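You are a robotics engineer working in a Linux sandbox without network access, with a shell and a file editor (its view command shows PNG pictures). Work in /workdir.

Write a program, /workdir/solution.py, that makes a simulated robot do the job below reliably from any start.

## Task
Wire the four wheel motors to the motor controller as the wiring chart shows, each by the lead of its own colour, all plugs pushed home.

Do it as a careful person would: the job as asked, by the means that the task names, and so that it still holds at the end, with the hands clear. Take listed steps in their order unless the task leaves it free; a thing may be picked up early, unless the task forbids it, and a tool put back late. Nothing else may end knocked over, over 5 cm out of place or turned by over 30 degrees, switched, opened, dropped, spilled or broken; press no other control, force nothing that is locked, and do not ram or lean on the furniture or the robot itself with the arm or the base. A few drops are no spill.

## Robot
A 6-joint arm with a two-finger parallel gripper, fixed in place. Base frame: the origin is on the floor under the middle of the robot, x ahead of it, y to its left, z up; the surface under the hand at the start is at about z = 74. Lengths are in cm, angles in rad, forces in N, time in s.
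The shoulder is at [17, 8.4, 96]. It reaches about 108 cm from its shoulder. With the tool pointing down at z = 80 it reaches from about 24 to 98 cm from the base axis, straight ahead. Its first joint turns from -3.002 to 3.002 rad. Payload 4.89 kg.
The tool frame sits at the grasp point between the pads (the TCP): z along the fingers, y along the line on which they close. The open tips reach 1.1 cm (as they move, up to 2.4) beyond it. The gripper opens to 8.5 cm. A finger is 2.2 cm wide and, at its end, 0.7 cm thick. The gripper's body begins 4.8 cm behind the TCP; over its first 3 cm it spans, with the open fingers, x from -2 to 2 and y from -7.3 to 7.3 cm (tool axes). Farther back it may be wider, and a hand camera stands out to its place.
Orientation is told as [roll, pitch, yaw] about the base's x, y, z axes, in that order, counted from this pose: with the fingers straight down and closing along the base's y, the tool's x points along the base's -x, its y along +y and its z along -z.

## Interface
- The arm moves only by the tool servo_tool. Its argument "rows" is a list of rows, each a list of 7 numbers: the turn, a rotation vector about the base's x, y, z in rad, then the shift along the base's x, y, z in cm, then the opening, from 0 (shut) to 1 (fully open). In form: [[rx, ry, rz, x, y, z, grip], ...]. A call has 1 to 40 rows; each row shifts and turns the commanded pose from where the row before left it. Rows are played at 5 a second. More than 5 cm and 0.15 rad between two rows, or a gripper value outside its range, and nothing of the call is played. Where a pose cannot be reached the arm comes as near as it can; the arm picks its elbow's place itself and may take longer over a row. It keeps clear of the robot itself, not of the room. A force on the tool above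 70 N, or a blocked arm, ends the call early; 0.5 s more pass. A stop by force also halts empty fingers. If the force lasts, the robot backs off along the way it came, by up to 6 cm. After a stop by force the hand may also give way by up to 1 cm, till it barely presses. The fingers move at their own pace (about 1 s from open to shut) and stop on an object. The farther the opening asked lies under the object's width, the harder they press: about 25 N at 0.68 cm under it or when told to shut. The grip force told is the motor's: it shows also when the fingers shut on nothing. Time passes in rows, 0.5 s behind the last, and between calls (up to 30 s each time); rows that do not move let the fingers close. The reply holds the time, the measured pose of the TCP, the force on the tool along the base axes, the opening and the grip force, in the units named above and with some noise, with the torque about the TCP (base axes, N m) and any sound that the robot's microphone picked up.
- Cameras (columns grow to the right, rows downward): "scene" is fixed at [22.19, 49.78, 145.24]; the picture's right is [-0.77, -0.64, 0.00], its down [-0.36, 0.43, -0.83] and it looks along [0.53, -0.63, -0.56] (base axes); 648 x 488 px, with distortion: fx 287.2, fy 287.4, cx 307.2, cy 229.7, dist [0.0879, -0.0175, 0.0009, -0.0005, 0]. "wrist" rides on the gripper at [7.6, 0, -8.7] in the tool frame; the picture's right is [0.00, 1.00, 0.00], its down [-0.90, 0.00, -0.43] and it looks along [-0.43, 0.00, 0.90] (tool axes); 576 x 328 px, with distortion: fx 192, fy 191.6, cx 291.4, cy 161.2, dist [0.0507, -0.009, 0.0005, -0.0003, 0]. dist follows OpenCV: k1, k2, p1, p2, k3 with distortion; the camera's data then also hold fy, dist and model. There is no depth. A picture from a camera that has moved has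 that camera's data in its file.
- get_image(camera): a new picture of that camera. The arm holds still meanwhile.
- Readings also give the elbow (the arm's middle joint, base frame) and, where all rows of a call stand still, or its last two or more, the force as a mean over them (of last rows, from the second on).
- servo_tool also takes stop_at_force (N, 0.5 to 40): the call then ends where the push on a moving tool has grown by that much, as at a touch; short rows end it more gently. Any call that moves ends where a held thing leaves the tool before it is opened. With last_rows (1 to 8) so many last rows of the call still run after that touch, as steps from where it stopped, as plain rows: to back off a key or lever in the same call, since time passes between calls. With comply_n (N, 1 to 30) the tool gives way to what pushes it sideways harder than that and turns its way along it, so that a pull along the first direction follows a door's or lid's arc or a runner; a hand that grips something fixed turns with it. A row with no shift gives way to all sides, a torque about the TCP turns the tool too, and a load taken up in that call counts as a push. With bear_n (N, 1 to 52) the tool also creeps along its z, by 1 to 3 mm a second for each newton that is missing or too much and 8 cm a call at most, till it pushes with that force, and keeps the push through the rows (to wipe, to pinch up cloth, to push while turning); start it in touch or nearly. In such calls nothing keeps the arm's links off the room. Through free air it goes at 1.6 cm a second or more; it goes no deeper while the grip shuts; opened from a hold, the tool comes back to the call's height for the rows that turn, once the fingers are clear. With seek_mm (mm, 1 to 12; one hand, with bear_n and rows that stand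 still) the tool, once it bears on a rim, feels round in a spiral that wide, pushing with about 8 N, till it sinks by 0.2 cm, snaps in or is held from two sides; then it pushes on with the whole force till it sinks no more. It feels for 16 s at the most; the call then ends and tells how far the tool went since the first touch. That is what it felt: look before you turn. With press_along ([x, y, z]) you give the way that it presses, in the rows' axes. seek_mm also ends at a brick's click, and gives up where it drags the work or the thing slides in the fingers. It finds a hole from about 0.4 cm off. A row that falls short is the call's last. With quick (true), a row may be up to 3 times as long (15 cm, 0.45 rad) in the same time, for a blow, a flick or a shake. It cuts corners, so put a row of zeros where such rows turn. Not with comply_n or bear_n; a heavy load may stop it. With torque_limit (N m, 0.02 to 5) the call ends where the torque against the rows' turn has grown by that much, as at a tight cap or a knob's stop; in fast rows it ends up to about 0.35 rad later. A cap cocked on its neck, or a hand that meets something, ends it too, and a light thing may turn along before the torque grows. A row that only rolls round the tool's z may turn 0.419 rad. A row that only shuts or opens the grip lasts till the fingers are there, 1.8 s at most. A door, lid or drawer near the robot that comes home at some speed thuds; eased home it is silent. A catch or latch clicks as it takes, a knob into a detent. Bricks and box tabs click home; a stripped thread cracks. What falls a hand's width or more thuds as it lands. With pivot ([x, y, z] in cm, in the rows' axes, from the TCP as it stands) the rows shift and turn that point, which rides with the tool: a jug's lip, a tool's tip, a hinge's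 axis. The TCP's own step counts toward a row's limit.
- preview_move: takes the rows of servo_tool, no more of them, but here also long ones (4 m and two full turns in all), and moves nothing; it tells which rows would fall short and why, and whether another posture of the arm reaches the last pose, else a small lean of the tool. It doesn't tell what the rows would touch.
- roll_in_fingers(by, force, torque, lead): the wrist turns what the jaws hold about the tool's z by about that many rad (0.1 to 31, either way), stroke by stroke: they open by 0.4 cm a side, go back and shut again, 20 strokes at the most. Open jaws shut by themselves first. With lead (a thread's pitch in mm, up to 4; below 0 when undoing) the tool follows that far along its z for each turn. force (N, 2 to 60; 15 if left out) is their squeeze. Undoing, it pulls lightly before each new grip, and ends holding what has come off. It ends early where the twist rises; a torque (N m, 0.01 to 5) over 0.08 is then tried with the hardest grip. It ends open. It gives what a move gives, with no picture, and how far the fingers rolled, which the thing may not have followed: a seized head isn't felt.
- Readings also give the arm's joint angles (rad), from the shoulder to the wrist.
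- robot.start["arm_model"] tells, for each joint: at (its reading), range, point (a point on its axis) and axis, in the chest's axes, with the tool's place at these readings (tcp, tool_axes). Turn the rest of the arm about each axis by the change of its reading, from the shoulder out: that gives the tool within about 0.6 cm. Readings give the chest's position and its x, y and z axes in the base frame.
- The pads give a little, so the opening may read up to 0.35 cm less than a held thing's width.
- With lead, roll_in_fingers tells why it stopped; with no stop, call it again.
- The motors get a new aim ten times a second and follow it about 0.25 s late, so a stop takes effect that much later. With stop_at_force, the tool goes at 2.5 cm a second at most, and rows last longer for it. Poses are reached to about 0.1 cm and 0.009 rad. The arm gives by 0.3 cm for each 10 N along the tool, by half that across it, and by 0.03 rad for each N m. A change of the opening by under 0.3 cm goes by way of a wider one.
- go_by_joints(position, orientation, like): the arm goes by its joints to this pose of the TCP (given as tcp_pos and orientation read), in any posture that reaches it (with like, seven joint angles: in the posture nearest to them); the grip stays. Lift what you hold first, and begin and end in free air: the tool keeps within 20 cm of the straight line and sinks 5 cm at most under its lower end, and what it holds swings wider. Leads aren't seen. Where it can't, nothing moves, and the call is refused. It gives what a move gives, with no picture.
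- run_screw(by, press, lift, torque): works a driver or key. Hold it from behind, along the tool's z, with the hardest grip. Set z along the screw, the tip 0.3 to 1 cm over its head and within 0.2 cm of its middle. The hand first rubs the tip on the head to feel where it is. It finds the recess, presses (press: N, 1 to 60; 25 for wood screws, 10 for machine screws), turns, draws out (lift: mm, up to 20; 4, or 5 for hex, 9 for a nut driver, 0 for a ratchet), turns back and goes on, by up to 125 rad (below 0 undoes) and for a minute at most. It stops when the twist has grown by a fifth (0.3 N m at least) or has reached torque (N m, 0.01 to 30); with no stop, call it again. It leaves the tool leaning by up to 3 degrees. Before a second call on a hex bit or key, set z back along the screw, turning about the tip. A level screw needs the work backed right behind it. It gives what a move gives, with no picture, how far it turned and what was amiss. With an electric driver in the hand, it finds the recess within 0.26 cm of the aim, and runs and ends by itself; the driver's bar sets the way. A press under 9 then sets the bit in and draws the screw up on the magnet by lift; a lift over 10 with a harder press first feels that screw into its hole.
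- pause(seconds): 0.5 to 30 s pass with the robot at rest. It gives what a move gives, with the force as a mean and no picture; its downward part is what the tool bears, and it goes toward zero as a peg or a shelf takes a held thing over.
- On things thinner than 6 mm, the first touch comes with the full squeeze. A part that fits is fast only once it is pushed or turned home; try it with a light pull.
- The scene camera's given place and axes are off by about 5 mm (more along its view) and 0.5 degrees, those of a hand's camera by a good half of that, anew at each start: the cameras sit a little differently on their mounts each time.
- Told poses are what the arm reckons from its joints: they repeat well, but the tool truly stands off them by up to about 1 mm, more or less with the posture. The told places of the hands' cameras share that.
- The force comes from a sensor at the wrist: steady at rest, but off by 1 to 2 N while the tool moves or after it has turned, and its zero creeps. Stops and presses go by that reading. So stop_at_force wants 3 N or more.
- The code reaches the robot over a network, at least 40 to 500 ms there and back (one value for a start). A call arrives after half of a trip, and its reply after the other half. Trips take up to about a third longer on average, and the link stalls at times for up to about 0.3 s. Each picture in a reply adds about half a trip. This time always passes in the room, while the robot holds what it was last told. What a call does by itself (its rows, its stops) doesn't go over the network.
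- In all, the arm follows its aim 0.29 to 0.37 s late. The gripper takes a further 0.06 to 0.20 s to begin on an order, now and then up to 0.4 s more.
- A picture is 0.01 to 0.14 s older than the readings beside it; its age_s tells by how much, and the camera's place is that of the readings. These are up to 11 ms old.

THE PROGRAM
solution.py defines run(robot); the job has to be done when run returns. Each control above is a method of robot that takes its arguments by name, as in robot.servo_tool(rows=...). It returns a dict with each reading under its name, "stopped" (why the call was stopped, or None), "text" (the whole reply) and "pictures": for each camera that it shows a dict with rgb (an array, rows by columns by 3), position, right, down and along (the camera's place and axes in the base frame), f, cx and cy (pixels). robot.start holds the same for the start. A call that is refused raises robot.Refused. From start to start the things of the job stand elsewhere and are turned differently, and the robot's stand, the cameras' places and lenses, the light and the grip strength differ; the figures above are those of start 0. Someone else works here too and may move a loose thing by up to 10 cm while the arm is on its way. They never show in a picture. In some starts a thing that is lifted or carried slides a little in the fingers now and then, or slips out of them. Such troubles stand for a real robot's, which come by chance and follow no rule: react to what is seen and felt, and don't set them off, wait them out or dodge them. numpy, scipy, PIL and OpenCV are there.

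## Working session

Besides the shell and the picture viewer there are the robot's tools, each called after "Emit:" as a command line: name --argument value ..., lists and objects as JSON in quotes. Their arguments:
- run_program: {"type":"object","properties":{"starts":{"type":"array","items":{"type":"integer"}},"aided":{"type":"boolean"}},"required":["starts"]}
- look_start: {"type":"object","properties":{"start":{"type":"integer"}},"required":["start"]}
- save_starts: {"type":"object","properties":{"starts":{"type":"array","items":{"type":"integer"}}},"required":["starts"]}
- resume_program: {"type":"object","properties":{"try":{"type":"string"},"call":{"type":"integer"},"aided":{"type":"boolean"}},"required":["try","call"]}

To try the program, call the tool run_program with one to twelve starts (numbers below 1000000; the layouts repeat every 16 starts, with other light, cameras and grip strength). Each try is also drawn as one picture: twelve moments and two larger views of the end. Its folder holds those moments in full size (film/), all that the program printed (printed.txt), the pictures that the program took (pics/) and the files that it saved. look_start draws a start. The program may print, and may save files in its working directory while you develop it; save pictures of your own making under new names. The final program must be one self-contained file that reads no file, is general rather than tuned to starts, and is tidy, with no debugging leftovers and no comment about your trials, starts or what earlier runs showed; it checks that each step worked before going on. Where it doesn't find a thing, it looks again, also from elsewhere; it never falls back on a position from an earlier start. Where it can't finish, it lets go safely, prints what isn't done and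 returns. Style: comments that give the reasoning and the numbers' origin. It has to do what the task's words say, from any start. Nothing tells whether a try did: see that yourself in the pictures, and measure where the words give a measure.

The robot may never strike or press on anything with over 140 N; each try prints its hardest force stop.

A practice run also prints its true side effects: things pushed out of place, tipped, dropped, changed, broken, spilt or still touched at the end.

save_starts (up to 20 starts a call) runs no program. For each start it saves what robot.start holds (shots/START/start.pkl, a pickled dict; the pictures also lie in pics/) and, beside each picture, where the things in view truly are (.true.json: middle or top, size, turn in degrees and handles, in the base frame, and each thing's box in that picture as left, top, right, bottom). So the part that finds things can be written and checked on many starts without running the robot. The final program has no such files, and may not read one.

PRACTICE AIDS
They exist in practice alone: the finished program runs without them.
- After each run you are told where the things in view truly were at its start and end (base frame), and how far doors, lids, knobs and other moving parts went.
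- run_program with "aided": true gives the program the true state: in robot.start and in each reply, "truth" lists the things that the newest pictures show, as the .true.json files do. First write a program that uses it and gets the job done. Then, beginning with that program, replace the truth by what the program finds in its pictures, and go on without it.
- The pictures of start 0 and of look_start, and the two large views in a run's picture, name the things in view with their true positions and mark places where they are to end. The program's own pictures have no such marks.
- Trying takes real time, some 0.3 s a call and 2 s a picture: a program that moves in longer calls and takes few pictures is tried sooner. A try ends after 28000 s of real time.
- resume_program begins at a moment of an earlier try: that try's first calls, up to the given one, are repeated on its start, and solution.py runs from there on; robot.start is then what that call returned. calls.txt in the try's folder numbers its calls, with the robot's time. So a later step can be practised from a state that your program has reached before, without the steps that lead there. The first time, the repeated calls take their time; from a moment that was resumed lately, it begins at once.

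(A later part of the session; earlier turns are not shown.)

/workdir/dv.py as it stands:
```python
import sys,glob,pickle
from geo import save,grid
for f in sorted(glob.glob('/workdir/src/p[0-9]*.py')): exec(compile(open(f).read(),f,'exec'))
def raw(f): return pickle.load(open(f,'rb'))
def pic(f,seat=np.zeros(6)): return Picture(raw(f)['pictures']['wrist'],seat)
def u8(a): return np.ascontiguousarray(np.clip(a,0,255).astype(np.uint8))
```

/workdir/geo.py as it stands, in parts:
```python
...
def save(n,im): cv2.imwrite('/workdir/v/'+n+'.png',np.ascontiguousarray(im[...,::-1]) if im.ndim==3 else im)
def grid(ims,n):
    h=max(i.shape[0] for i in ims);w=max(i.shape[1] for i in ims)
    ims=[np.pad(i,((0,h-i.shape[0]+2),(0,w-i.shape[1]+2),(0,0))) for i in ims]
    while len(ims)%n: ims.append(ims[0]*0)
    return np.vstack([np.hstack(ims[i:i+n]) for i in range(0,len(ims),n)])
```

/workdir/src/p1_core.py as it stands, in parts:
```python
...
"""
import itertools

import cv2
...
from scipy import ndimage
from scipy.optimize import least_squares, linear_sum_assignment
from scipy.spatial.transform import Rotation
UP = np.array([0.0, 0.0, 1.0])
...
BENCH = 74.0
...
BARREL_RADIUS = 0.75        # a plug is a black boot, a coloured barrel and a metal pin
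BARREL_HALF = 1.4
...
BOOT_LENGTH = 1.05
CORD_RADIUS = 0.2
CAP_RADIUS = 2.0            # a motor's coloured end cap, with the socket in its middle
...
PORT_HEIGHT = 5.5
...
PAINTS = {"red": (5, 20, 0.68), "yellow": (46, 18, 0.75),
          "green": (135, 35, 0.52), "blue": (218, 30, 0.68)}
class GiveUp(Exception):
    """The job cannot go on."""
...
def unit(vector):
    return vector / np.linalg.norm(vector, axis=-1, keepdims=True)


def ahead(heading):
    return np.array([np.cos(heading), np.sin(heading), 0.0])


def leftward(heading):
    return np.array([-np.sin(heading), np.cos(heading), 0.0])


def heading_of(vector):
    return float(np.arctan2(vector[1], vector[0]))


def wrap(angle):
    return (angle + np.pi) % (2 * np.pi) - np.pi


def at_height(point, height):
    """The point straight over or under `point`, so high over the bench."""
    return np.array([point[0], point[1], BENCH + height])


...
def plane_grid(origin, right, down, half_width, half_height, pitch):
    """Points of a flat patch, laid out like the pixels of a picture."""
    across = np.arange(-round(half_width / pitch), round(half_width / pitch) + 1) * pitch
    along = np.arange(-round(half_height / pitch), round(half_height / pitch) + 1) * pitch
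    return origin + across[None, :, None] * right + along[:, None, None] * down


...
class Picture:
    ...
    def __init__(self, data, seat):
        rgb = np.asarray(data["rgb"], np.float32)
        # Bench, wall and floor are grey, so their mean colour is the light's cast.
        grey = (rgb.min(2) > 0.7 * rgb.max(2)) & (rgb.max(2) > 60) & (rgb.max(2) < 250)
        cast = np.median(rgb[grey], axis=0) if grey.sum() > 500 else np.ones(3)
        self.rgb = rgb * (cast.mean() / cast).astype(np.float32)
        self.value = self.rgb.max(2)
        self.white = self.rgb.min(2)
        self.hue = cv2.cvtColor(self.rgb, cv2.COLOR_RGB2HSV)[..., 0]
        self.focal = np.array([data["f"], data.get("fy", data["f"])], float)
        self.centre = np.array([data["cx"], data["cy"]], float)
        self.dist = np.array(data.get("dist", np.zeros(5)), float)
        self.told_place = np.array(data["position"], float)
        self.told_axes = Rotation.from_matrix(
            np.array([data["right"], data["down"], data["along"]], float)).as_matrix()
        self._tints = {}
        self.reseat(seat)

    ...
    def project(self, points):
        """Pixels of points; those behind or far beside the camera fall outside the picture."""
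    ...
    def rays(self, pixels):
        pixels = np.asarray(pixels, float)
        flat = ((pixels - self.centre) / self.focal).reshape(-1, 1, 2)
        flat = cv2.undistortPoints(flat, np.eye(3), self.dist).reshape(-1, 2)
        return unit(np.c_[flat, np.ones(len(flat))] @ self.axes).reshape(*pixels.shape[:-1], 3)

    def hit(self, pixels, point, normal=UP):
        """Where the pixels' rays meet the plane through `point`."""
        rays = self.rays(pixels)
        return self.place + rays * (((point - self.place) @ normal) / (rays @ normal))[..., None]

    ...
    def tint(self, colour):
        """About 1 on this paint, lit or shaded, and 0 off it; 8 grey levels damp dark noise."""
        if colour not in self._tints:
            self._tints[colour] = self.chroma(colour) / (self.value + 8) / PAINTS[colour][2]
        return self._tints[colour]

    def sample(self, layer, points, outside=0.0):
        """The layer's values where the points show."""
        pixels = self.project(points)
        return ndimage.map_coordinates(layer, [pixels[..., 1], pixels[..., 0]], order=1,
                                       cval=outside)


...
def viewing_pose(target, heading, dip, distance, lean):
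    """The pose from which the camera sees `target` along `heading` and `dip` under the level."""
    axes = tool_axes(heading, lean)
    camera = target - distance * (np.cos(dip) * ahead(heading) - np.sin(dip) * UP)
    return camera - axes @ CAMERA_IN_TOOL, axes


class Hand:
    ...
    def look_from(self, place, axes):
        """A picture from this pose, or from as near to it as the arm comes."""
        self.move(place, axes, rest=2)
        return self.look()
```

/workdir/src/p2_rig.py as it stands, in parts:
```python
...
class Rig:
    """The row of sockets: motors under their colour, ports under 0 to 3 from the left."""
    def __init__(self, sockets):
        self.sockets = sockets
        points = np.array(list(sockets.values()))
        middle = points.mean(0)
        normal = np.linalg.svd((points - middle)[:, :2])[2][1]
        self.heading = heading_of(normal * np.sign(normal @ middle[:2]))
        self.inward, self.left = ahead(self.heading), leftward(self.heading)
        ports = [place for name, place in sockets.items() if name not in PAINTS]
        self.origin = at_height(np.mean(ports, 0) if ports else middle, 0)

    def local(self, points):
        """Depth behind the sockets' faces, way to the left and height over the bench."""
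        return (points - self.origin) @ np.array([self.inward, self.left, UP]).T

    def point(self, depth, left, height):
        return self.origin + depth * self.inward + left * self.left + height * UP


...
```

Emit:
run_program --starts '[1,2,3,6,9,10,11,12,14]' --aided true

```text
start 1: the program ran to its end; ended at 48 s after 39 calls; force stops 0; side effects: none; picture: runs/008_start1/film.png
truly, at the start (base frame, cm): red motor lead middle [55.9, -16.7, 74.3]; red plug middle [73.7, -11.5, 74.7], turned -125.0 degrees; red plug middle [57.2, -35.3, 74.7], turned -125.0 degrees; yellow motor lead middle [77.4, -13.4, 74.3]; yellow plug middle [89.7, -14.7, 74.7], turned -146.0 degrees; yellow plug middle [73.9, -25.4, 74.7], turned -146.0 degrees; green motor lead middle [24.5, -48.5, 74.3]; green plug middle [24.5, -61.1, 74.7], turned -131.0 degrees; green plug middle [37.0, -46.8, 74.7], turned -131.0 degrees; blue motor lead middle [21.9, -47.7, 74.3]; blue plug middle [22.8, -66.2, 74.7], turned -126.0 degrees; blue plug middle [39.8, -42.7, 74.7], turned -126.0 degrees
truly, at the end (base frame, cm): red motor lead middle [55.9, -16.7, 74.3]; red plug middle [73.7, -11.5, 74.7], turned -125.0 degrees; red plug middle [57.2, -35.3, 74.7], turned -125.0 degrees; yellow motor lead middle [77.4, -13.4, 74.3]; yellow plug middle [89.7, -14.7, 74.7], turned -146.0 degrees; yellow plug middle [73.9, -25.4, 74.7], turned -146.0 degrees; green motor lead middle [24.5, -48.5, 74.3]; green plug middle [24.5, -61.1, 74.7], turned -131.0 degrees; green plug middle [37.0, -46.8, 74.7], turned -131.0 degrees; blue motor lead middle [21.9, -47.7, 74.3]; blue plug middle [22.8, -66.2, 74.7], turned -126.0 degrees; blue plug middle [39.8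, -42.7, 74.7], turned -126.0 degrees
13 seat [ 0.201 -0.063  0.103 -0.002  0.003  0.006] hd -44.9 [ 57.504 -41.878  74.   ] rms 0.09 max 0.24 31 z [79.88 79.87 79.88 79.86 79.38 79.35 79.4  79.39]

start 2: the program ran to its end; ended at 62 s after 43 calls; force stops 0; side effects: none; picture: runs/008_start2/film.png
truly, at the start (base frame, cm): red motor lead middle [60.0, -13.5, 74.3]; red plug middle [78.6, -14.5, 74.7], turned -144.0 degrees; red plug middle [55.0, -31.5, 74.7], turned -144.0 degrees; yellow motor lead middle [55.3, -10.1, 74.4]; yellow plug middle [67.9, -10.7, 74.8], turned -141.0 degrees; yellow plug middle [53.1, -22.6, 74.8], turned -142.0 degrees; green motor lead middle [25.8, -63.2, 74.3]; green plug middle [30.3, -75.0, 74.7], turned -111.0 degrees; green plug middle [37.0, -57.2, 74.7], turned -111.0 degrees; blue motor lead middle [17.5, -42.0, 74.2]; blue plug middle [17.5, -60.6, 74.7], turned -129.0 degrees; blue plug middle [35.6, -38.1, 74.7], turned -129.0 degrees
truly, at the end (base frame, cm): red motor lead middle [60.0, -13.5, 74.3]; red plug middle [78.6, -14.5, 74.7], turned -144.0 degrees; red plug middle [55.0, -31.5, 74.7], turned -144.0 degrees; yellow motor lead middle [55.3, -10.1, 74.4]; yellow plug middle [67.9, -10.7, 74.8], turned -141.0 degrees; yellow plug middle [53.1, -22.6, 74.8], turned -142.0 degrees; green motor lead middle [25.8, -63.2, 74.3]; green plug middle [30.3, -75.0, 74.7], turned -111.0 degrees; green plug middle [37.0, -57.2, 74.7], turned -111.0 degrees; blue motor lead middle [17.5, -42.0, 74.2]; blue plug middle [17.5, -60.6, 74.7], turned -129.0 degrees; blue plug middle [35.6, -38.1, 74.7], turned -129.0 degrees
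15 seat [-0.241  0.028  0.205  0.009 -0.003  0.001] hd -45.1 [ 53.956 -38.428  74.   ] rms 0.13 max 0.31 38 z [79.93 79.96 79.97 79.97 79.44 79.44 79.44 79.46]

start 3: the program ran to its end; ended at 61 s after 43 calls; force stops 0; side effects: none; picture: runs/008_start3/film.png
truly, at the start (base frame, cm): red motor lead middle [47.9, -15.4, 73.7]; red plug middle [65.9, -19.6, 74.7], turned -154.0 degrees; red plug middle [39.9, -32.0, 74.7], turned -154.0 degrees; yellow motor lead middle [62.7, -16.6, 74.3]; yellow plug middle [75.2, -18.1, 74.7], turned -146.0 degrees; yellow plug middle [59.5, -28.8, 74.7], turned -146.0 degrees; green motor lead middle [21.1, -52.4, 74.3]; green plug middle [14.2, -63.0, 74.7], turned -164.0 degrees; green plug middle [32.5, -57.9, 74.7], turned -164.0 degrees; blue motor lead middle [15.1, -50.1, 74.0]; blue plug middle [19.8, -68.1, 74.7], turned -114.0 degrees; blue plug middle [31.7, -41.7, 74.7], turned -114.0 degrees
truly, at the end (base frame, cm): red motor lead middle [47.9, -15.4, 73.7]; red plug middle [65.9, -19.6, 74.7], turned -154.0 degrees; red plug middle [39.9, -32.0, 74.7], turned -154.0 degrees; yellow motor lead middle [62.7, -16.6, 74.3]; yellow plug middle [75.2, -18.1, 74.7], turned -146.0 degrees; yellow plug middle [59.5, -28.8, 74.7], turned -146.0 degrees; green motor lead middle [21.1, -52.4, 74.3]; green plug middle [14.2, -63.0, 74.7], turned -164.0 degrees; green plug middle [32.5, -57.9, 74.7], turned -164.0 degrees; blue motor lead middle [15.1, -50.1, 74.0]; blue plug middle [19.8, -68.1, 74.7], turned -114.0 degrees; blue plug middle [31.7, -41.7, 74.7], turned -114.0 degrees
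15 seat [ 0.254 -0.453  0.035  0.002 -0.003 -0.   ] hd -45.0 [ 50.369 -49.039  74.   ] rms 0.11 max 0.32 35 z [79.99 79.96 79.96 79.98 79.44 79.45 79.49 79.47]

start 6: the program ran to its end; ended at 45 s after 38 calls; force stops 0; side effects: none; picture: runs/008_start6/film.png
truly, at the start (base frame, cm): red motor lead middle [52.3, -11.4, 74.3]; red plug middle [70.8, -13.3, 74.7], turned -147.0 degrees; red plug middle [46.5, -29.0, 74.7], turned -147.0 degrees; yellow motor lead middle [52.7, -19.7, 74.3]; yellow plug middle [64.1, -14.3, 74.7], turned -114.0 degrees; yellow plug middle [56.5, -31.7, 74.7], turned -114.0 degrees; green motor lead middle [21.3, -35.0, 74.2]; green plug middle [20.9, -47.6, 74.8], turned -133.0 degrees; green plug middle [33.9, -33.8, 74.7], turned -133.0 degrees; blue motor lead middle [25.3, -46.5, 74.3]; blue plug middle [30.0, -65.2, 74.7], turned -116.0 degrees; blue plug middle [42.9, -39.3, 74.7], turned -116.0 degrees
truly, at the end (base frame, cm): red motor lead middle [52.3, -11.4, 74.3]; red plug middle [70.8, -13.3, 74.7], turned -147.0 degrees; red plug middle [46.5, -29.0, 74.7], turned -147.0 degrees; yellow motor lead middle [52.7, -19.7, 74.3]; yellow plug middle [64.1, -14.3, 74.7], turned -114.0 degrees; yellow plug middle [56.5, -31.7, 74.7], turned -114.0 degrees; green motor lead middle [21.3, -35.0, 74.2]; green plug middle [20.9, -47.6, 74.8], turned -133.0 degrees; green plug middle [33.9, -33.8, 74.7], turned -133.0 degrees; blue motor lead middle [25.3, -46.5, 74.3]; blue plug middle [30.0, -65.2, 74.7], turned -116.0 degrees; blue plug middle [42.9, -39.3, 74.7], turned -116.0 degrees
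13 seat [-0.025  0.341 -0.364  0.001 -0.006  0.002] hd -45.0 [ 53.963 -38.375  74.   ] rms 0.12 max 0.37 39 z [79.9  79.91 79.92 79.93 79.4  79.4  79.42 79.44]

start 9: the program ran to its end; ended at 59 s after 34 calls; force stops 0; side effects: none; picture: runs/008_start9/film.png
truly, at the start (base frame, cm): red motor lead middle [61.4, -19.7, 74.2]; red plug middle [79.8, -16.8, 74.7], turned -132.0 degrees; red plug middle [60.4, -38.3, 74.7], turned -132.0 degrees; yellow motor lead middle [84.1, -18.4, 74.3]; yellow plug middle [97.5, -21.2, 74.7], turned -154.0 degrees; yellow plug middle [80.3, -29.5, 74.7], turned -154.0 degrees; green motor lead middle [36.5, -62.1, 74.5]; green plug middle [34.9, -74.9, 74.7], turned -140.0 degrees; green plug middle [49.0, -62.0, 74.7], turned -140.0 degrees; blue motor lead middle [37.0, -63.7, 74.3]; blue plug middle [36.0, -82.1, 74.7], turned -133.0 degrees; blue plug middle [55.6, -60.5, 74.7], turned -127.0 degrees
truly, at the end (base frame, cm): red motor lead middle [61.4, -19.7, 74.2]; red plug middle [79.8, -16.8, 74.7], turned -132.0 degrees; red plug middle [60.4, -38.3, 74.7], turned -132.0 degrees; yellow motor lead middle [84.1, -18.4, 74.3]; yellow plug middle [97.5, -21.2, 74.7], turned -154.0 degrees; yellow plug middle [80.3, -29.5, 74.7], turned -154.0 degrees; green motor lead middle [36.5, -62.1, 74.5]; green plug middle [34.9, -74.9, 74.7], turned -140.0 degrees; green plug middle [49.0, -62.0, 74.7], turned -140.0 degrees; blue motor lead middle [37.0, -63.7, 74.3]; blue plug middle [36.0, -82.1, 74.7], turned -133.0 degrees; blue plug middle [55.6, -60.5, 74.7], turned -127.0 degrees
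12 seat [ 0.329  0.123  0.028  0.002 -0.    -0.003] hd -45.0 [ 64.59  -49.015  74.   ] rms 0.10 max 0.28 38 z [79.95 79.97 80.   79.98 79.47 79.47 79.48 79.5 ]

start 10: the program ran to its end; ended at 61 s after 40 calls; force stops 0; side effects: none; picture: runs/008_start10/film.png
truly, at the start (base frame, cm): red motor lead middle [65.5, -32.1, 74.3]; red plug middle [84.1, -32.9, 74.7], turned -141.0 degrees; red plug middle [60.8, -50.2, 74.7], turned -143.0 degrees; yellow motor lead middle [56.9, -33.3, 74.4]; yellow plug middle [67.1, -40.8, 74.7], turned -175.0 degrees; yellow plug middle [48.3, -42.6, 74.7], turned -176.0 degrees; green motor lead middle [22.7, -50.1, 74.3]; green plug middle [35.3, -51.3, 74.7], turned -144.0 degrees; blue motor lead middle [21.9, -66.8, 74.3]; blue plug middle [41.4, -62.9, 74.7], turned -130.0 degrees
truly, at the end (base frame, cm): red motor lead middle [65.5, -32.1, 74.3]; red plug middle [84.1, -32.9, 74.7], turned -141.0 degrees; red plug middle [60.8, -50.2, 74.7], turned -143.0 degrees; yellow motor lead middle [56.9, -33.3, 74.4]; yellow plug middle [67.1, -40.8, 74.7], turned -175.0 degrees; yellow plug middle [48.3, -42.6, 74.7], turned -176.0 degrees; green motor lead middle [22.7, -50.1, 74.3]; green plug middle [19.9, -62.4, 74.7], turned -144.0 degrees; green plug middle [35.3, -51.3, 74.7], turned -144.0 degrees; blue motor lead middle [21.9, -66.8, 74.3]; blue plug middle [22.7, -85.1, 74.7], turned -130.0 degrees; blue plug middle [41.4, -62.9, 74.7], turned -130.0 degrees
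14 seat [-0.246 -0.184  0.236 -0.001 -0.002 -0.   ] hd -45.0 [ 50.381 -55.951  74.   ] rms 0.14 max 0.44 35 z [79.88 79.91 79.89 79.87 79.43 79.42 79.4  79.4 ]

start 11: the program ran to its end; ended at 47 s after 37 calls; force stops 0; side effects: none; picture: runs/008_start11/film.png
truly, at the start (base frame, cm): red motor lead middle [41.4, -12.5, 74.3]; red plug middle [59.7, -15.9, 74.7], turned -150.0 degrees; red plug middle [34.3, -29.7, 74.7], turned -151.0 degrees; yellow motor lead middle [52.6, -11.2, 74.3]; yellow plug middle [64.9, -8.1, 74.7], turned -124.0 degrees; yellow plug middle [54.1, -23.8, 74.7], turned -125.0 degrees; green motor lead middle [8.9, -61.6, 74.3]; green plug middle [14.2, -73.1, 74.7], turned -107.0 degrees; green plug middle [19.7, -54.9, 74.7], turned -107.0 degrees; blue motor lead middle [7.7, -48.9, 74.3]; blue plug middle [9.1, -67.5, 74.8], turned -124.0 degrees; blue plug middle [25.6, -43.6, 74.7], turned -125.0 degrees
truly, at the end (base frame, cm): red motor lead middle [41.4, -12.5, 74.3]; red plug middle [59.7, -15.9, 74.7], turned -150.0 degrees; red plug middle [34.3, -29.7, 74.7], turned -151.0 degrees; yellow motor lead middle [52.6, -11.2, 74.3]; yellow plug middle [64.9, -8.1, 74.7], turned -124.0 degrees; yellow plug middle [54.1, -23.8, 74.7], turned -125.0 degrees; green motor lead middle [8.9, -61.6, 74.3]; green plug middle [14.2, -73.1, 74.7], turned -107.0 degrees; green plug middle [19.7, -54.9, 74.7], turned -107.0 degrees; blue motor lead middle [7.7, -48.9, 74.3]; blue plug middle [9.1, -67.5, 74.8], turned -124.0 degrees; blue plug middle [25.6, -43.6, 74.7], turned -125.0 degrees
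13 seat [ 0.406  0.182  0.03   0.007 -0.002  0.003] hd -45.0 [ 43.236 -41.86   74.   ] rms 0.11 max 0.36 38 z [79.9  79.89 79.89 79.92 79.37 79.38 79.4  79.41]

start 12: the program ran to its end; ended at 51 s after 34 calls; force stops 0; side effects: none; picture: runs/008_start12/film.png
truly, at the start (base frame, cm): red motor lead middle [48.3, -19.4, 74.3]; red plug middle [66.7, -17.1, 74.7], turned -134.0 degrees; red plug middle [46.5, -38.0, 74.7], turned -134.0 degrees; yellow motor lead middle [59.9, -11.9, 74.4]; yellow plug middle [71.9, -13.8, 74.7], turned -150.0 degrees; yellow plug middle [57.3, -24.1, 74.7], turned -144.0 degrees; green motor lead middle [16.0, -40.1, 74.3]; green plug middle [20.5, -51.2, 74.7], turned -108.0 degrees; green plug middle [27.3, -35.1, 74.7], turned -114.0 degrees; blue motor lead middle [16.7, -45.3, 74.2]; blue plug middle [8.0, -61.1, 74.7], turned -154.0 degrees; blue plug middle [34.7, -50.7, 74.7], turned -158.0 degrees
truly, at the end (base frame, cm): red motor lead middle [48.3, -19.4, 74.3]; red plug middle [66.7, -17.1, 74.7], turned -134.0 degrees; red plug middle [46.5, -38.0, 74.7], turned -134.0 degrees; yellow motor lead middle [59.9, -11.9, 74.4]; yellow plug middle [71.9, -13.8, 74.7], turned -150.0 degrees; yellow plug middle [57.3, -24.1, 74.7], turned -144.0 degrees; green motor lead middle [16.0, -40.1, 74.3]; green plug middle [20.5, -51.2, 74.7], turned -108.0 degrees; green plug middle [27.3, -35.1, 74.7], turned -114.0 degrees; blue motor lead middle [16.7, -45.3, 74.2]; blue plug middle [8.0, -61.1, 74.7], turned -154.0 degrees; blue plug middle [34.7, -50.7, 74.7], turned -158.0 degrees
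12 seat [ 0.095 -0.169 -0.039 -0.002  0.002  0.   ] hd -45.0 [ 46.851 -45.455  74.   ] rms 0.08 max 0.26 35 z [79.98 79.99 79.96 79.98 79.48 79.47 79.46 79.46]

start 14: the program ran to its end; ended at 51 s after 37 calls; force stops 0; side effects: none; picture: runs/008_start14/film.png
truly, at the start (base frame, cm): red motor lead middle [68.8, -8.7, 74.3]; red plug middle [87.3, -10.4, 74.7], turned -147.0 degrees; red plug middle [63.1, -26.4, 74.7], turned -147.0 degrees; yellow motor lead middle [52.0, -19.1, 74.3]; yellow plug middle [62.2, -11.6, 74.7], turned -102.0 degrees; yellow plug middle [58.2, -30.2, 74.7], turned -102.0 degrees; green motor lead middle [32.3, -43.7, 74.3]; green plug middle [36.4, -55.6, 74.7], turned -112.0 degrees; green plug middle [43.6, -38.0, 74.7], turned -112.0 degrees; blue motor lead middle [19.7, -45.1, 74.3]; blue plug middle [22.4, -63.5, 74.7], turned -120.0 degrees; blue plug middle [37.1, -38.5, 74.8], turned -121.0 degrees
truly, at the end (base frame, cm): red motor lead middle [68.8, -8.7, 74.3]; red plug middle [87.3, -10.4, 74.7], turned -147.0 degrees; red plug middle [63.1, -26.4, 74.7], turned -147.0 degrees; yellow motor lead middle [52.0, -19.1, 74.3]; yellow plug middle [62.2, -11.6, 74.7], turned -102.0 degrees; yellow plug middle [58.2, -30.2, 74.7], turned -102.0 degrees; green motor lead middle [32.3, -43.7, 74.3]; green plug middle [36.4, -55.6, 74.7], turned -112.0 degrees; green plug middle [43.6, -38.0, 74.7], turned -112.0 degrees; blue motor lead middle [19.7, -45.1, 74.3]; blue plug middle [37.1, -38.5, 74.8], turned -121.0 degrees
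13 seat [-0.075  0.155 -0.442 -0.004 -0.001 -0.001] hd -45.0 [ 53.833 -38.352  74.   ] rms 0.13 max 0.37 38 z [79.94 79.93 79.95 79.96 79.46 79.47 79.46 79.46]
```

```bash
cd /workdir && cat >> dv.py <<'EOF'
def surveys():
    for f in sorted(glob.glob('/workdir/runs/00[58]_start*/rig.pkl')):
        d=raw(f); yield f[:-8],Rig(d['sockets']),d['seat'],d['k']
EOF
python3 -c "
from dv import *
ims=[];ch=[]
for d,rig,seat,k in surveys():
    h=[]
    for j,side in ((3,22),(2,-22)):
        p=pic(f'{d}/L{k+j:03d}.pkl',seat);g=plane_grid(rig.point(-13,side,.5),-rig.left,-rig.inward,22,21,.16)
        h.append(u8(np.dstack([p.sample(p.rgb[...,c],g) for c in range(3)])))
    im=np.hstack(h);cv2.putText(im,d.split('start')[1],(5,20),0,.7,(255,0,255),2);cv2.line(im,(0,50),(600,50),(255,0,255));ims.append(im)
    if d.endswith(('t6','t14')): ch+=[u8(pic(f'{d}/L{j:03d}.pkl').rgb)[::-1,::-1] for j in (k-10,k,k+1)]
save('a',np.vstack([np.pad(grid(ims,3),((0,0),(0,66),(0,0))),grid(ch,3)]))
"
```

```text
(no output)
```

View /workdir/v/a.png

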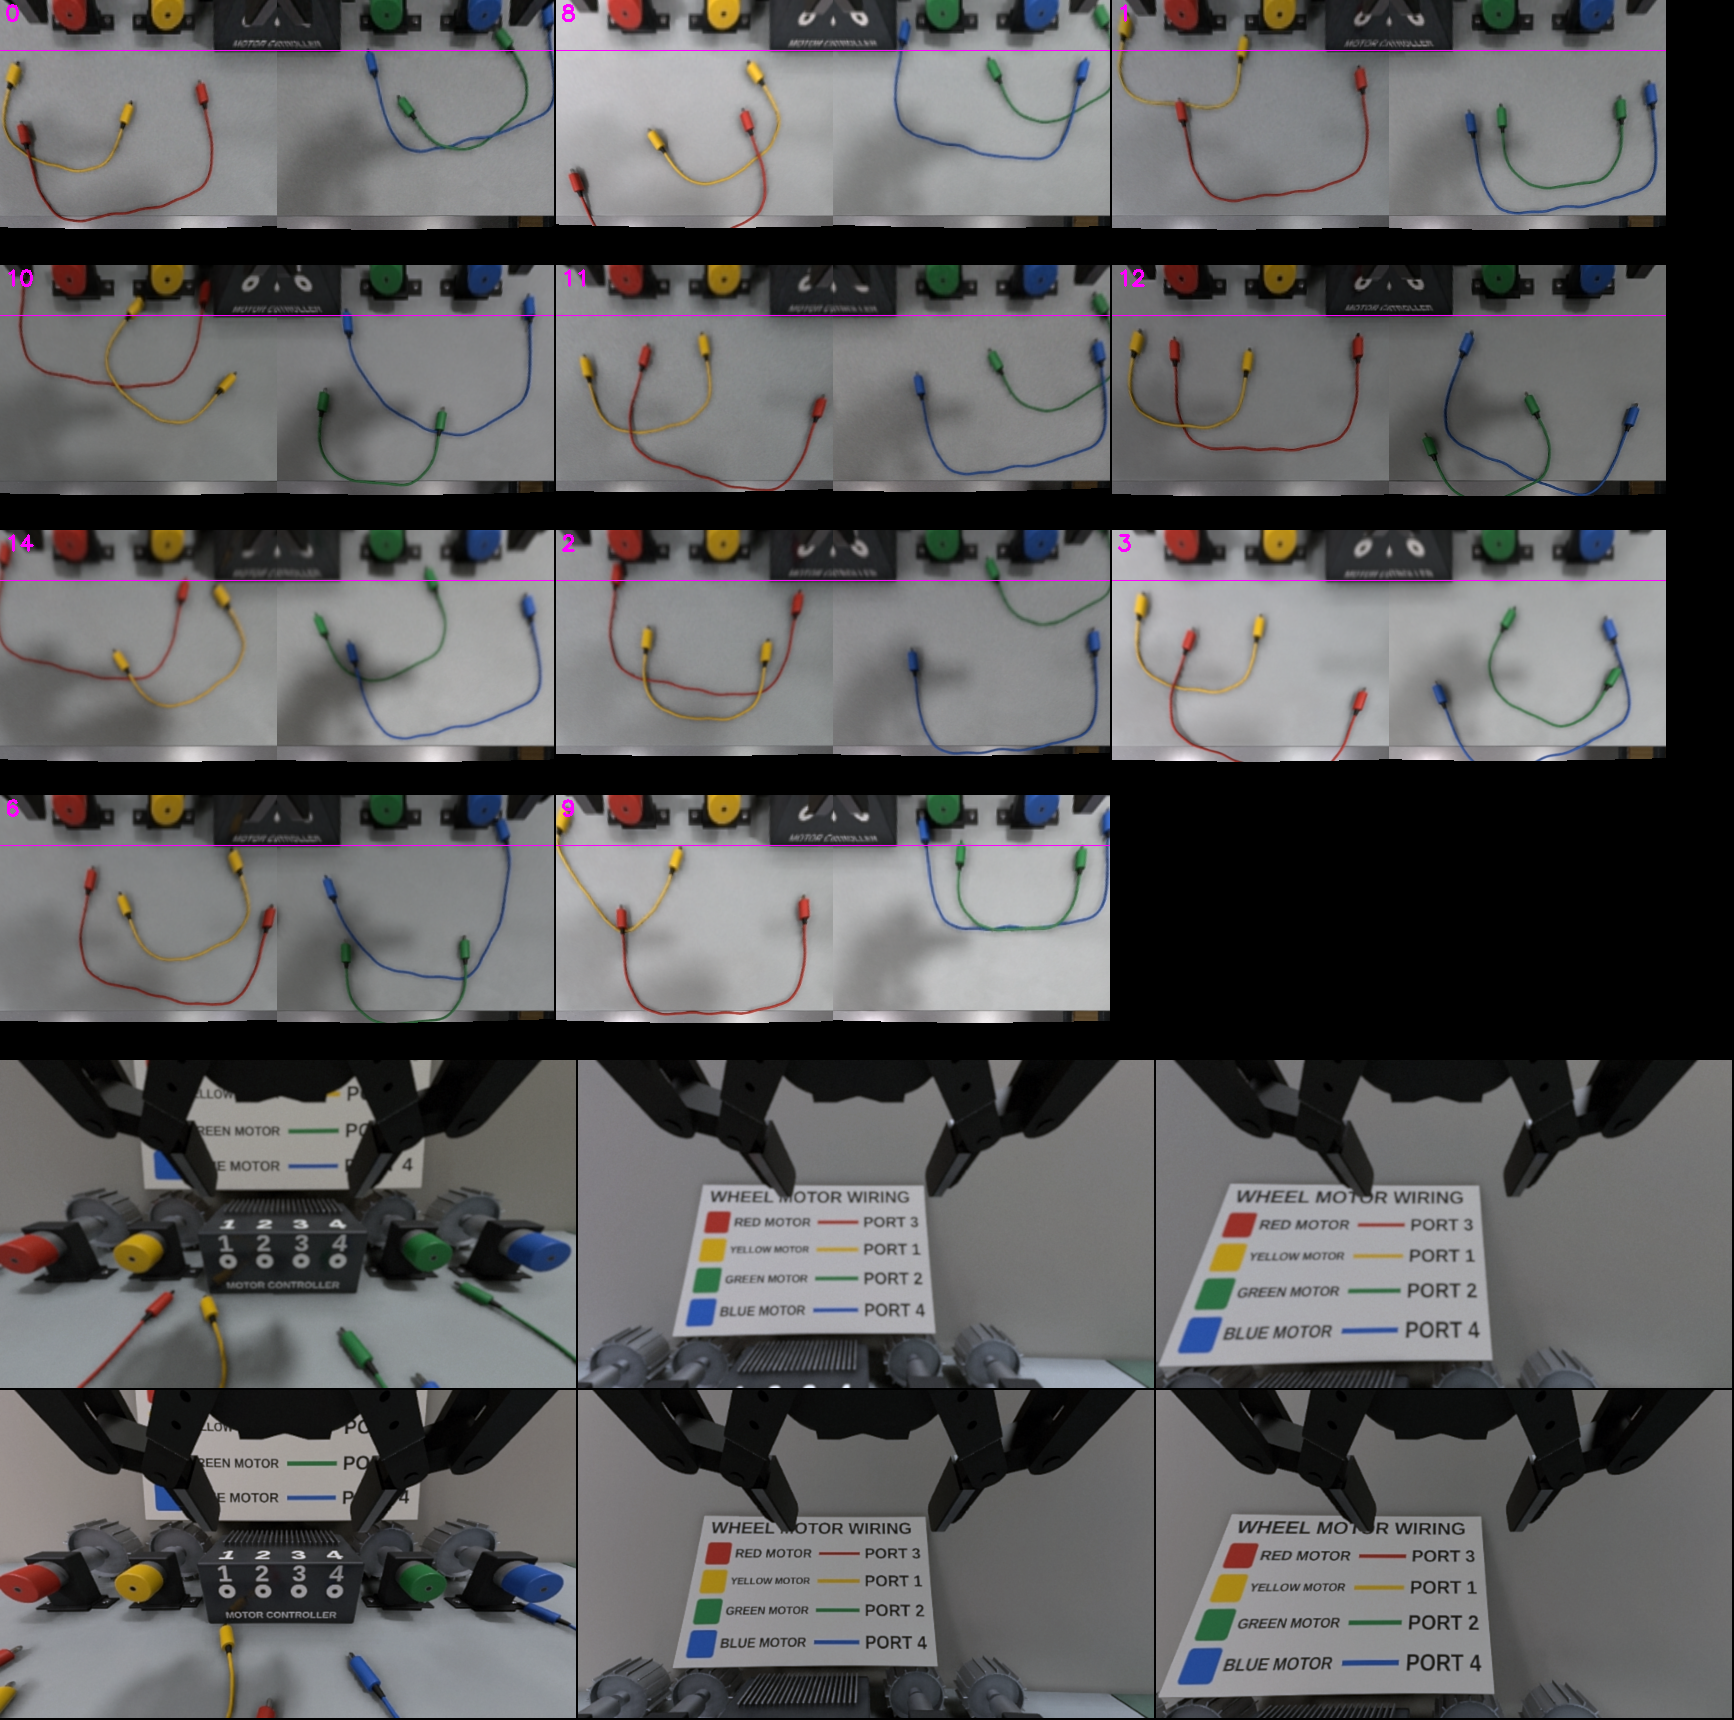

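```bash
cd /workdir && cat > src/p3_chart.py <<'EOF'

# ---------------------------------------------------------------- the chart

def glyph(ink):
    """A digit's shape, freed of its place and size by its moments, as a unit vector."""
    ink = np.maximum(ink - 0.3 * ink.max(), 0) + 1e-9
    spread = np.linspace(-2.3, 2.3, 24)
    lines = []
    for index in np.indices(ink.shape):
        mean = np.average(index, weights=ink)
        lines.append(mean + spread * np.sqrt(np.average((index - mean) ** 2, weights=ink)))
    shape = ndimage.map_coordinates(ink, np.meshgrid(*lines, indexing="ij"), order=1)
    shape = ndimage.gaussian_filter(shape, 1.0)
    return unit(shape.ravel() - shape.mean())


def port_labels(picture, rig):
    """The white digits printed over the four rings."""
    patches = [picture.sample(picture.white, plane_grid(rig.sockets[port] + 2.15 * UP, -rig.left, -UP,
                                                        1.3, 1.15, 0.04)) for port in range(4)]
    return np.array([glyph(patch - np.percentile(patch, 30)) for patch in patches])


def chart_digit(picture, rig, colour):
    """The last sign of the chart's line '--- PORT n' whose stroke has this colour; or None."""
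    grid = plane_grid(rig.point(12, 0, 24), -rig.left, -UP, 34, 16, 0.07)
    sheet = picture.sample(picture.value, grid)
    strokes, _ = ndimage.label(picture.sample(picture.tint(colour), grid) > 0.45)
    for rows, columns in ndimage.find_objects(strokes):
        length = columns.stop - columns.start
        # The words are a quarter as high as the stroke is long and end within twice its length.
        middle, half = (rows.start + rows.stop) // 2, length // 4
        if length < max(50, 5 * (rows.stop - rows.start)) or middle < half:
            continue
        line = sheet[middle - half:middle + half + 1, columns.stop:columns.stop + 2 * length]
        paper = np.minimum(line[0], line[-1])
        ink = np.maximum(paper - line, 0)
        words = ndimage.find_objects(ndimage.label(ink.max(0) > max(15, 0.45 * ink.max(initial=0)))[0])
        if len(words) > 1:
            last = words[-1][0]
            return glyph(ink[:, max(last.start - 3, 0):last.stop + 3])
    return None


def read_chart(hand, rig):
    """The port of each colour: the one whose label looks like the digit in that colour's line."""
    likeness = {colour: [] for colour in PAINTS}
    for turn, left, distance in ((0, -14, 29), (0.15, -9, 33), (-0.15, -18, 28), (0, 0, 34)):
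        labels = port_labels(hand.look_from(*viewing_pose(
            rig.point(0, 0, PORT_HEIGHT), rig.heading + turn, 0.65, 22, 0.7)), rig)
        picture = hand.look_from(*viewing_pose(rig.point(12, left, 22), rig.heading, 0.35, distance, 1.05))
        for colour in PAINTS:
            digit = chart_digit(picture, rig, colour)
            if digit is not None:
                likeness[colour].append(labels @ digit)
        if all(likeness.values()):
            table = np.array([np.max(rows, 0) for rows in likeness.values()])
            ports = table.argmax(1)
            if len(set(ports)) == 4 and table.max(1).min() > 0.75:
                return dict(zip(PAINTS, map(int, ports)))
    raise GiveUp("the wiring chart could not be read")

EOF
cat > src/p4_plugs.py <<'EOF'

# ---------------------------------------------------------------- seeing plugs and cords

class Plug:
    """A plug by the middle of its barrel and the direction of its pin."""

    def __init__(self, colour, centre, axis):
        self.colour, self.centre, self.axis = colour, centre, unit(axis)
        self.heading = heading_of(axis)
        self.side = leftward(self.heading)
        self.top = np.cross(self.axis, self.side)

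    def along(self, distance):
        return self.centre + np.multiply.outer(distance, self.axis)

    def changed(self, change):
        """Shifted along its axis, side and top, then swung to the side and tipped up."""
        frame = np.array([self.axis, self.side, self.top])
        return Plug(self.colour, self.centre + change[:3] @ frame, self.axis + change[3:] @ frame[1:])

    def outline(self, picture, start, end, radius, end_radius=None):
        """The polygon that a round piece of it, from `start` to `end` on its axis, covers."""
        angles = np.arange(20) * np.pi / 10
        ring = np.outer(np.cos(angles), self.side) + np.outer(np.sin(angles), self.top)
        corners = picture.project(np.vstack([self.along(start) + radius * ring,
                                             self.along(end) + (end_radius or radius) * ring]))
        return corners[cv2.convexHull(corners.astype(np.float32), returnPoints=False)[:, 0]]


def inside(polygon, pixels):
    """How deep the pixels lie in a convex polygon; negative outside it."""
    edges = np.roll(polygon, -1, 0) - polygon
    normals = np.c_[-edges[:, 1], edges[:, 0]] / (np.linalg.norm(edges, axis=1)[:, None] + 1e-9)
    return (pixels @ normals.T - (polygon * normals).sum(1)).min(-1)


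def fill(mask, polygon, value):
    cv2.fillConvexPoly(mask, np.round(polygon * 16).astype(np.int32), value, shift=4)


def cap_outline(picture, rig, colour):
    """The patch of this colour's motor cap (2.2 cm long), with a small margin."""
    return Plug(colour, rig.sockets[colour], rig.inward).outline(picture, -0.1, 2.5, CAP_RADIUS + 0.2)


def fit_plug(pictures, rig, guess, play):
    """Fit the barrel's outline to the pictures; gives the plug and their overlap (0 to 1).

    `play` tells for each of the five changes of Plug.changed how far the guess may be off.
    """
    play = np.array(play, float)
    free = np.flatnonzero(play)

    def posed(amounts):
        change = np.zeros(5)
        change[free] = amounts * play[free]
        return guess.changed(change)

    def drawn(plug, picture, pixels):
        depth = inside(plug.outline(picture, -BARREL_HALF, BARREL_HALF, BARREL_RADIUS), pixels)
        if (picture.place - plug.along(-BARREL_HALF)) @ plug.axis < 0:
            boot = plug.outline(picture, -BARREL_HALF, -BARREL_HALF - BOOT_LENGTH, 0.39, 0.26)
            depth = np.minimum(depth, -inside(boot, pixels))
        return 0.5 + 0.5 * np.tanh(depth)

    def evidence(plug, picture):
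        """Pixels round the barrel, but for its cord, its motor and other leads, and their paint."""
        mask = np.zeros(picture.value.shape, np.uint8)
        fill(mask, plug.outline(picture, -BARREL_HALF - 0.6, BARREL_HALF + 0.6, BARREL_RADIUS + 0.5), 1)
        fill(mask, plug.outline(picture, -BARREL_HALF - BOOT_LENGTH, -5.0, 0.3, 0.7), 0)
        fill(mask, cap_outline(picture, rig, plug.colour), 0)
        for other in PAINTS.keys() - {plug.colour}:
            mask[picture.tint(other) > 0.5] = 0
        rows, columns = np.nonzero(mask)
        return picture, np.c_[columns, rows], picture.cover(plug.colour)[rows, columns]

    def misfit(amounts):
        plug = posed(amounts)
        # Neighbouring pixels err alike, so each counts less than its own noise would allow.
        return np.concatenate([amounts] + [2 * (drawn(plug, picture, pixels) - paint)
                                           for picture, pixels, paint in seen])

    amounts = np.zeros(len(free))
    for _ in range(2):
        seen = [evidence(posed(amounts), picture) for picture in pictures]
        amounts = least_squares(misfit, amounts, max_nfev=20, ftol=1e-4).x
    plug = posed(amounts)
    both = np.hstack([[drawn(plug, picture, pixels), paint] for picture, pixels, paint in seen]) > 0.5
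    return plug, both.all(0).sum() / max(both.any(0).sum(), 1)


def tail_strength(picture, plug):
    """How clearly a dark boot and then a cord of its colour show behind the plug (0 to 2)."""
    boot = picture.sample(picture.value, plug.along(-BARREL_HALF - np.linspace(0.3, 0.95, 5)), 255)
    ground = picture.sample(picture.value, plug.along(-2.5) + np.outer([-2, -1.5, 1.5, 2], plug.side))
    cord = plug.along(-np.linspace(3.0, 4.6, 6))[:, None] + np.outer(np.linspace(-0.4, 0.4, 9), plug.side)
    paint = picture.sample(picture.tint(plug.colour), cord).max(1)
    return np.clip(2 * paint, 0, 1).mean() + np.clip(1 - boot.min() / (ground.max() + 1), 0, 1)


def find_plugs(picture, rig, colour):
    """The plugs of this colour that lie on the bench, each with its overlap."""
    mask = (picture.tint(colour) > 0.5).astype(np.uint8)
    fill(mask, cap_outline(picture, rig, colour), 0)
    for plug in rig.plugged.values():
        if plug.colour == colour:
            fill(mask, plug.outline(picture, -BARREL_HALF - 0.6, BARREL_HALF, BARREL_RADIUS + 0.2), 0)
    room = cv2.GaussianBlur(cv2.distanceTransform(mask, cv2.DIST_L2, 5), (0, 0), 1.0)
    peaks = np.argwhere((room == ndimage.maximum_filter(room, 9)) & (room > 1.6))
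    found = []
    for row, column in sorted(map(tuple, peaks), key=lambda peak: -room[peak]):
        if picture.rays([column, row])[2] > -0.4:
            continue
        centre = picture.hit([column, row], UP * (BENCH + BARREL_RADIUS))
        radius = room[row, column] * ((centre - picture.place) @ picture.axes[2]) / picture.focal[0]
        depth, left, _ = rig.local(centre)
        if (not (0.45 < radius < 1.2 and -32 < depth < 14 and abs(left) < 70)
                or any(np.linalg.norm(centre - plug.centre) < 1.4 for plug, _ in found)):
            continue
        # The longest run of paint through the spot gives the barrel's line and middle.
        steps = np.linspace(-2.2, 2.2, 23)
        tries = [Plug(colour, centre, ahead(heading)) for heading in np.arange(18) * np.pi / 18]
        runs = [picture.sample(mask.astype(np.float32), plug.along(steps)[:, None]
                               + np.outer([-0.45, 0, 0.45], plug.side)).min(1) + 1e-6 for plug in tries]
        best = int(np.argmax(np.sum(runs, 1)))
        centre = tries[best].along(np.average(steps, weights=runs[best]))
        fits = [fit_plug([picture], rig, Plug(colour, centre, way * tries[best].axis), (1, 1, 0, 1, 0))
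                for way in (1, -1)]
        plug, overlap = max(fits, key=lambda fit: tail_strength(picture, fit[0]))
        if overlap > 0.6 and tail_strength(picture, plug) > 0.8:
            found.append((plug, overlap))
    return found


def loose_plugs(pictures, rig, colour):
    """The plugs of this colour on the bench, the surest first."""
    found = [(overlap - 0.004 * np.linalg.norm(plug.centre - picture.place), plug)
             for picture in pictures for plug, overlap in find_plugs(picture, rig, colour)]
    plugs = []
    for _, plug in sorted(found, key=lambda entry: -entry[0]):
        # What only seems to lie on the bench leaves that spot bare when seen from elsewhere.
        spot = plug.along([-0.7, 0, 0.7])
        bare = any(picture.sample(picture.bare(), spot).min() > 0.5 for picture in pictures)
        if not bare and all(np.linalg.norm(plug.centre - other.centre) > 1.4 for other in plugs):
            plugs.append(plug)
    return plugs


def trace_cord(pictures, plug):
    """Points 1 cm apart along the first 12 cm of the plug's cord, as far as it shows."""
    picture = min(pictures, key=lambda picture: np.linalg.norm(picture.place - plug.along(-6)))
    points, heading = [plug.along(-BARREL_HALF - BOOT_LENGTH)], plug.heading + np.pi
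    bends = np.linspace(-0.45, 0.45, 19)
    for count in range(12):
        # The cord sinks from the boot to the bench within about 6 cm.
        here = at_height(points[-1], max(CORD_RADIUS, BARREL_RADIUS - 0.09 * (count + 1)))
        ways = np.array([ahead(heading + bend) for bend in bends])
        paint = picture.sample(picture.tint(plug.colour),
                               here + ways[:, None] * np.linspace(0.5, 1.7, 7)[:, None]).mean(1)
        if paint.max() < 0.2:
            break
        heading += bends[paint.argmax()]
        points.append(here + ahead(heading))
    return np.array(points)


def leads_at(pictures, plug, cord):
    """A test of points for any lead but this plug and its traced cord.

    A point is taken only if it shows paint from two sides and bare bench from none.
    """
    layers = []
    for picture in pictures:
        if np.linalg.norm(picture.place - plug.centre) < 58:     # farther off a cord blurs away
            own = np.zeros(picture.value.shape, np.uint8)
            fill(own, plug.outline(picture, -BARREL_HALF - 0.3, BARREL_HALF + 0.3, BARREL_RADIUS + 0.35), 1)
            for start, end in zip(cord, cord[1:]):
                fill(own, Plug(plug.colour, start, end - start).outline(picture, -0.3, 1.3, 0.6), 1)
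            paint = np.max([picture.tint(colour) * (1 - own * (colour == plug.colour))
                            for colour in PAINTS], 0) > 0.25
            layers.append((picture, paint.astype(np.float32)))

    def taken(points):
        votes = np.zeros(points.shape[:-1])
        for picture, paint in layers:
            votes += picture.sample(paint, points) > 0.3
            votes -= len(layers) * (picture.sample(picture.bare(), points) > 0.9)
        return votes >= np.clip(len(layers), 1, 2)

    return taken

EOF
python3 - <<'EOF'
s=open('/workdir/src/p1_core.py').read()
s=s.replace("import itertools\n","import functools\nimport itertools\n").replace("least_squares, linear_sum_assignment","least_squares")
s=s.replace('''        self._tints = {}
''','''        self.tint, self.cover, self.bare = map(functools.cache, (self.tint, self.cover, self.bare))
''')
s=s.replace('''        if colour not in self._tints:
            self._tints[colour] = self.chroma(colour) / (self.value + 8) / PAINTS[colour][2]
        return self._tints[colour]
''','''        return self.chroma(colour) / (self.value + 8) / PAINTS[colour][2]

    def cover(self, colour):
        """The share of each pixel that this paint covers: a half on an edge, on any ground."""
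        chroma = self.chroma(colour)
        full = ndimage.maximum_filter(cv2.blur(chroma, (3, 3)), 5) + 2
        return np.clip(2 * chroma / full - 0.5, 0, 1) * np.clip(5 * self.tint(colour) - 0.6, 0, 1)

    def bare(self):
        """1 where a pixel shows plain grey ground: no paint, and nothing dark that could hide it."""
        paint = np.max([self.tint(colour) for colour in PAINTS], 0)
        return ((paint < 0.17) & (self.value > 60)).astype(np.float32)
''')
open('/workdir/src/p1_core.py','w').write(s)
s=open('/workdir/src/p2_rig.py').read()
s=s.replace("        self.sockets = sockets\n","        self.sockets = sockets\n        self.plugged = {}       # socket -> the plug that sits in it\n")
open('/workdir/src/p2_rig.py','w').write(s)
EOF
cat > t1.py <<'EOF'
from dv import *
import time
for d,rig,seat,k in surveys():
    lab=port_labels(pic(f'{d}/L{k-10:03d}.pkl',seat),rig); o=''
    for j in (k,k+1):
        p=pic(f'{d}/L{j:03d}.pkl',seat);T=np.array([lab@chart_digit(p,rig,c) for c in PAINTS]);S=np.sort(T,1)
        o+=f'{T.argmax(1)+1} {S[:,-1].min():.2f} {S[:,-2].max():.2f} '
    P=[pic(f'{d}/L{j:03d}.pkl',seat) for j in (k+2,k+3)]
    tr={tuple(t['centre']):t for j in (k+2,k+3) for t in raw(f'{d}/L{j:03d}.pkl')['truth'] if 'plug' in t['name']}
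    t0=time.time();E=[]
    for c in PAINTS:
        L=loose_plugs(P,rig,c);o+=f'{c[0]}{len(L)} '
        for q in L:
            t=min(tr.values(),key=lambda t:np.linalg.norm(t['centre']-q.centre));e=t['centre']-q.centre
            E.append([e@q.axis,e@q.side,np.degrees(wrap(np.radians(t['yaw']+90)-q.heading))])
    print(d[-7:],o,np.abs(E).max(0).round(2),np.mean(E,0).round(2),'%.1fs'%(time.time()-t0))
EOF
python3 t1.py; python3 -c "
from dv import *
d=raw('runs/005_start0/rig.pkl');rig=Rig(d['sockets']);ims=[]
for f in sorted(glob.glob('runs/003_start0/L*.pkl')):
    p=pic(f,d['seat'])
    if any(k in f for k in ('shut','lift','pre')):
        t=min([t for t in raw(f)['truth'] if t['name']=='red plug'],key=lambda t:np.linalg.norm(t['centre']-p.place))
        g=Plug('red',np.array(t['centre']),ahead(np.radians(t['yaw']+90)))
        q,ov=fit_plug([p],rig,g,(.3,.05,.15,0,.08));print(f[-12:],((q.centre-g.centre)@np.array([g.axis,g.side,g.top]).T).round(2),q.axis[2].round(3),'tip',(q.along(2.35)-g.along(2.35))[2].round(2),ov.round(2))
    if '001' in f or '003_l' in f:
        A=p.told_axes;Rt=A.T@np.array([[0,1,0],[-.903,0,-.43],[-.43,0,.903]]);tcp=p.told_place-Rt@np.array([7.63,0,-8.64])
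        g=plane_grid(tcp+Rt@[1.1,0,-1.5],Rt[:,1],Rt[:,2],7,4.5,.02);im=u8(np.dstack([p.sample(p.rgb[...,c],g) for c in range(3)])*2);im[25::50,::4]=255;im[::4,::50]=255;ims.append(im)
for i,b in ((3,(300,0,520,140)),(7,(0,20,220,160))):
    ims.append(cv2.resize(u8(raw(f'shots/{i}/start.pkl')['pictures']['scene']['rgb'][b[1]:b[3],b[0]:b[2]]*1.8),None,fx=3.1,fy=3.1))
save('a',grid(ims,2))
"
```

```text
_start0 [3 1 2 4] 0.68 0.67 [3 1 2 4] 0.80 0.65 r2 y3 g2 b3  [ 15.73  28.43 130.52] [ 0.51  4.08 23.6 ] 0.8s
_start8 [3 1 2 4] 0.74 0.70 [3 1 2 4] 0.83 0.64 r2 y4 g2 b2  [  9.23  27.89 136.49] [-1.24 -0.52 -5.3 ] 1.1s
_start1 [3 1 2 4] 0.72 0.67 [3 1 2 4] 0.75 0.64 r2 y5 g2 b3  [ 13.72  23.51 115.55] [ 0.19 -0.68  1.09] 1.5s
start10 [3 1 2 4] 0.72 0.65 [3 1 2 4] 0.75 0.62 r1 y3 g2 b3  [ 21.01  22.82 109.84] [3.89 1.59 1.67] 0.9s
start11 [3 1 2 4] 0.80 0.72 [3 1 2 4] 0.86 0.72 r2 y3 g2 b3  [ 22.3   21.41 126.55] [ 2.27 -1.28  4.48] 0.8s
start12 [3 1 2 4] 0.71 0.62 [3 1 2 4] 0.62 0.60 r2 y3 g2 b4  [ 21.45  12.12 107.06] [4.29 1.21 8.64] 1.7s
start14 [3 1 2 4] 0.86 0.85 [3 1 2 4] 0.85 0.81 r2 y2 g2 b4  [ 16.69  18.31 104.4 ] [ 2.87  3.71 19.96] 0.8s
_start2 [1 1 2 4] 0.79 0.77 [3 1 2 4] 0.72 0.69 r2 y2 g1 b3  [ 25.45  18.59 106.22] [ 3.18  2.31 13.19] 1.3s
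_start3 [3 1 2 4] 0.82 0.77 [3 1 2 4] 0.78 0.73 r2 y3 g2 b4  [ 23.46  20.66 155.84] [4.5  0.46 5.42] 1.0s
_start6 [3 1 2 4] 0.57 0.71 [3 1 2 4] 0.75 0.63 r2 y2 g2 b4  [ 33.78  15.5  104.22] [ 6.14  3.06 20.72] 1.1s
_start9 [3 1 2 4] 0.60 0.65 [3 1 2 4] 0.73 0.64 r2 y3 g2 b3  [ 17.41  28.87 129.1 ] [ 1.4  -1.07 -2.68] 0.7s
002_shut.pkl [ 0.39 -0.1  -0.48] 0.024 tip -0.43 0.82
003_lift.pkl [ 0.44 -0.11 -0.43] 0.04 tip -0.33 0.82
L004_pre.pkl [ 0.48 -0.11 -0.4 ] 0.035 tip -0.32 0.81
005_pre2.pkl [ 0.34 -0.12 -0.35] 0.028 tip -0.28 0.76
011_shut.pkl [ 0.12 -0.06 -0.26] -0.003 tip -0.27 0.9
012_lift.pkl [ 0.23 -0.06 -0.47] 0.001 tip -0.47 0.89
L013_pre.pkl [ 0.33 -0.16 -0.47] 0.049 tip -0.35 0.82
014_pre2.pkl [ 0.41 -0.15 -0.36] 0.081 tip -0.17 0.9
```

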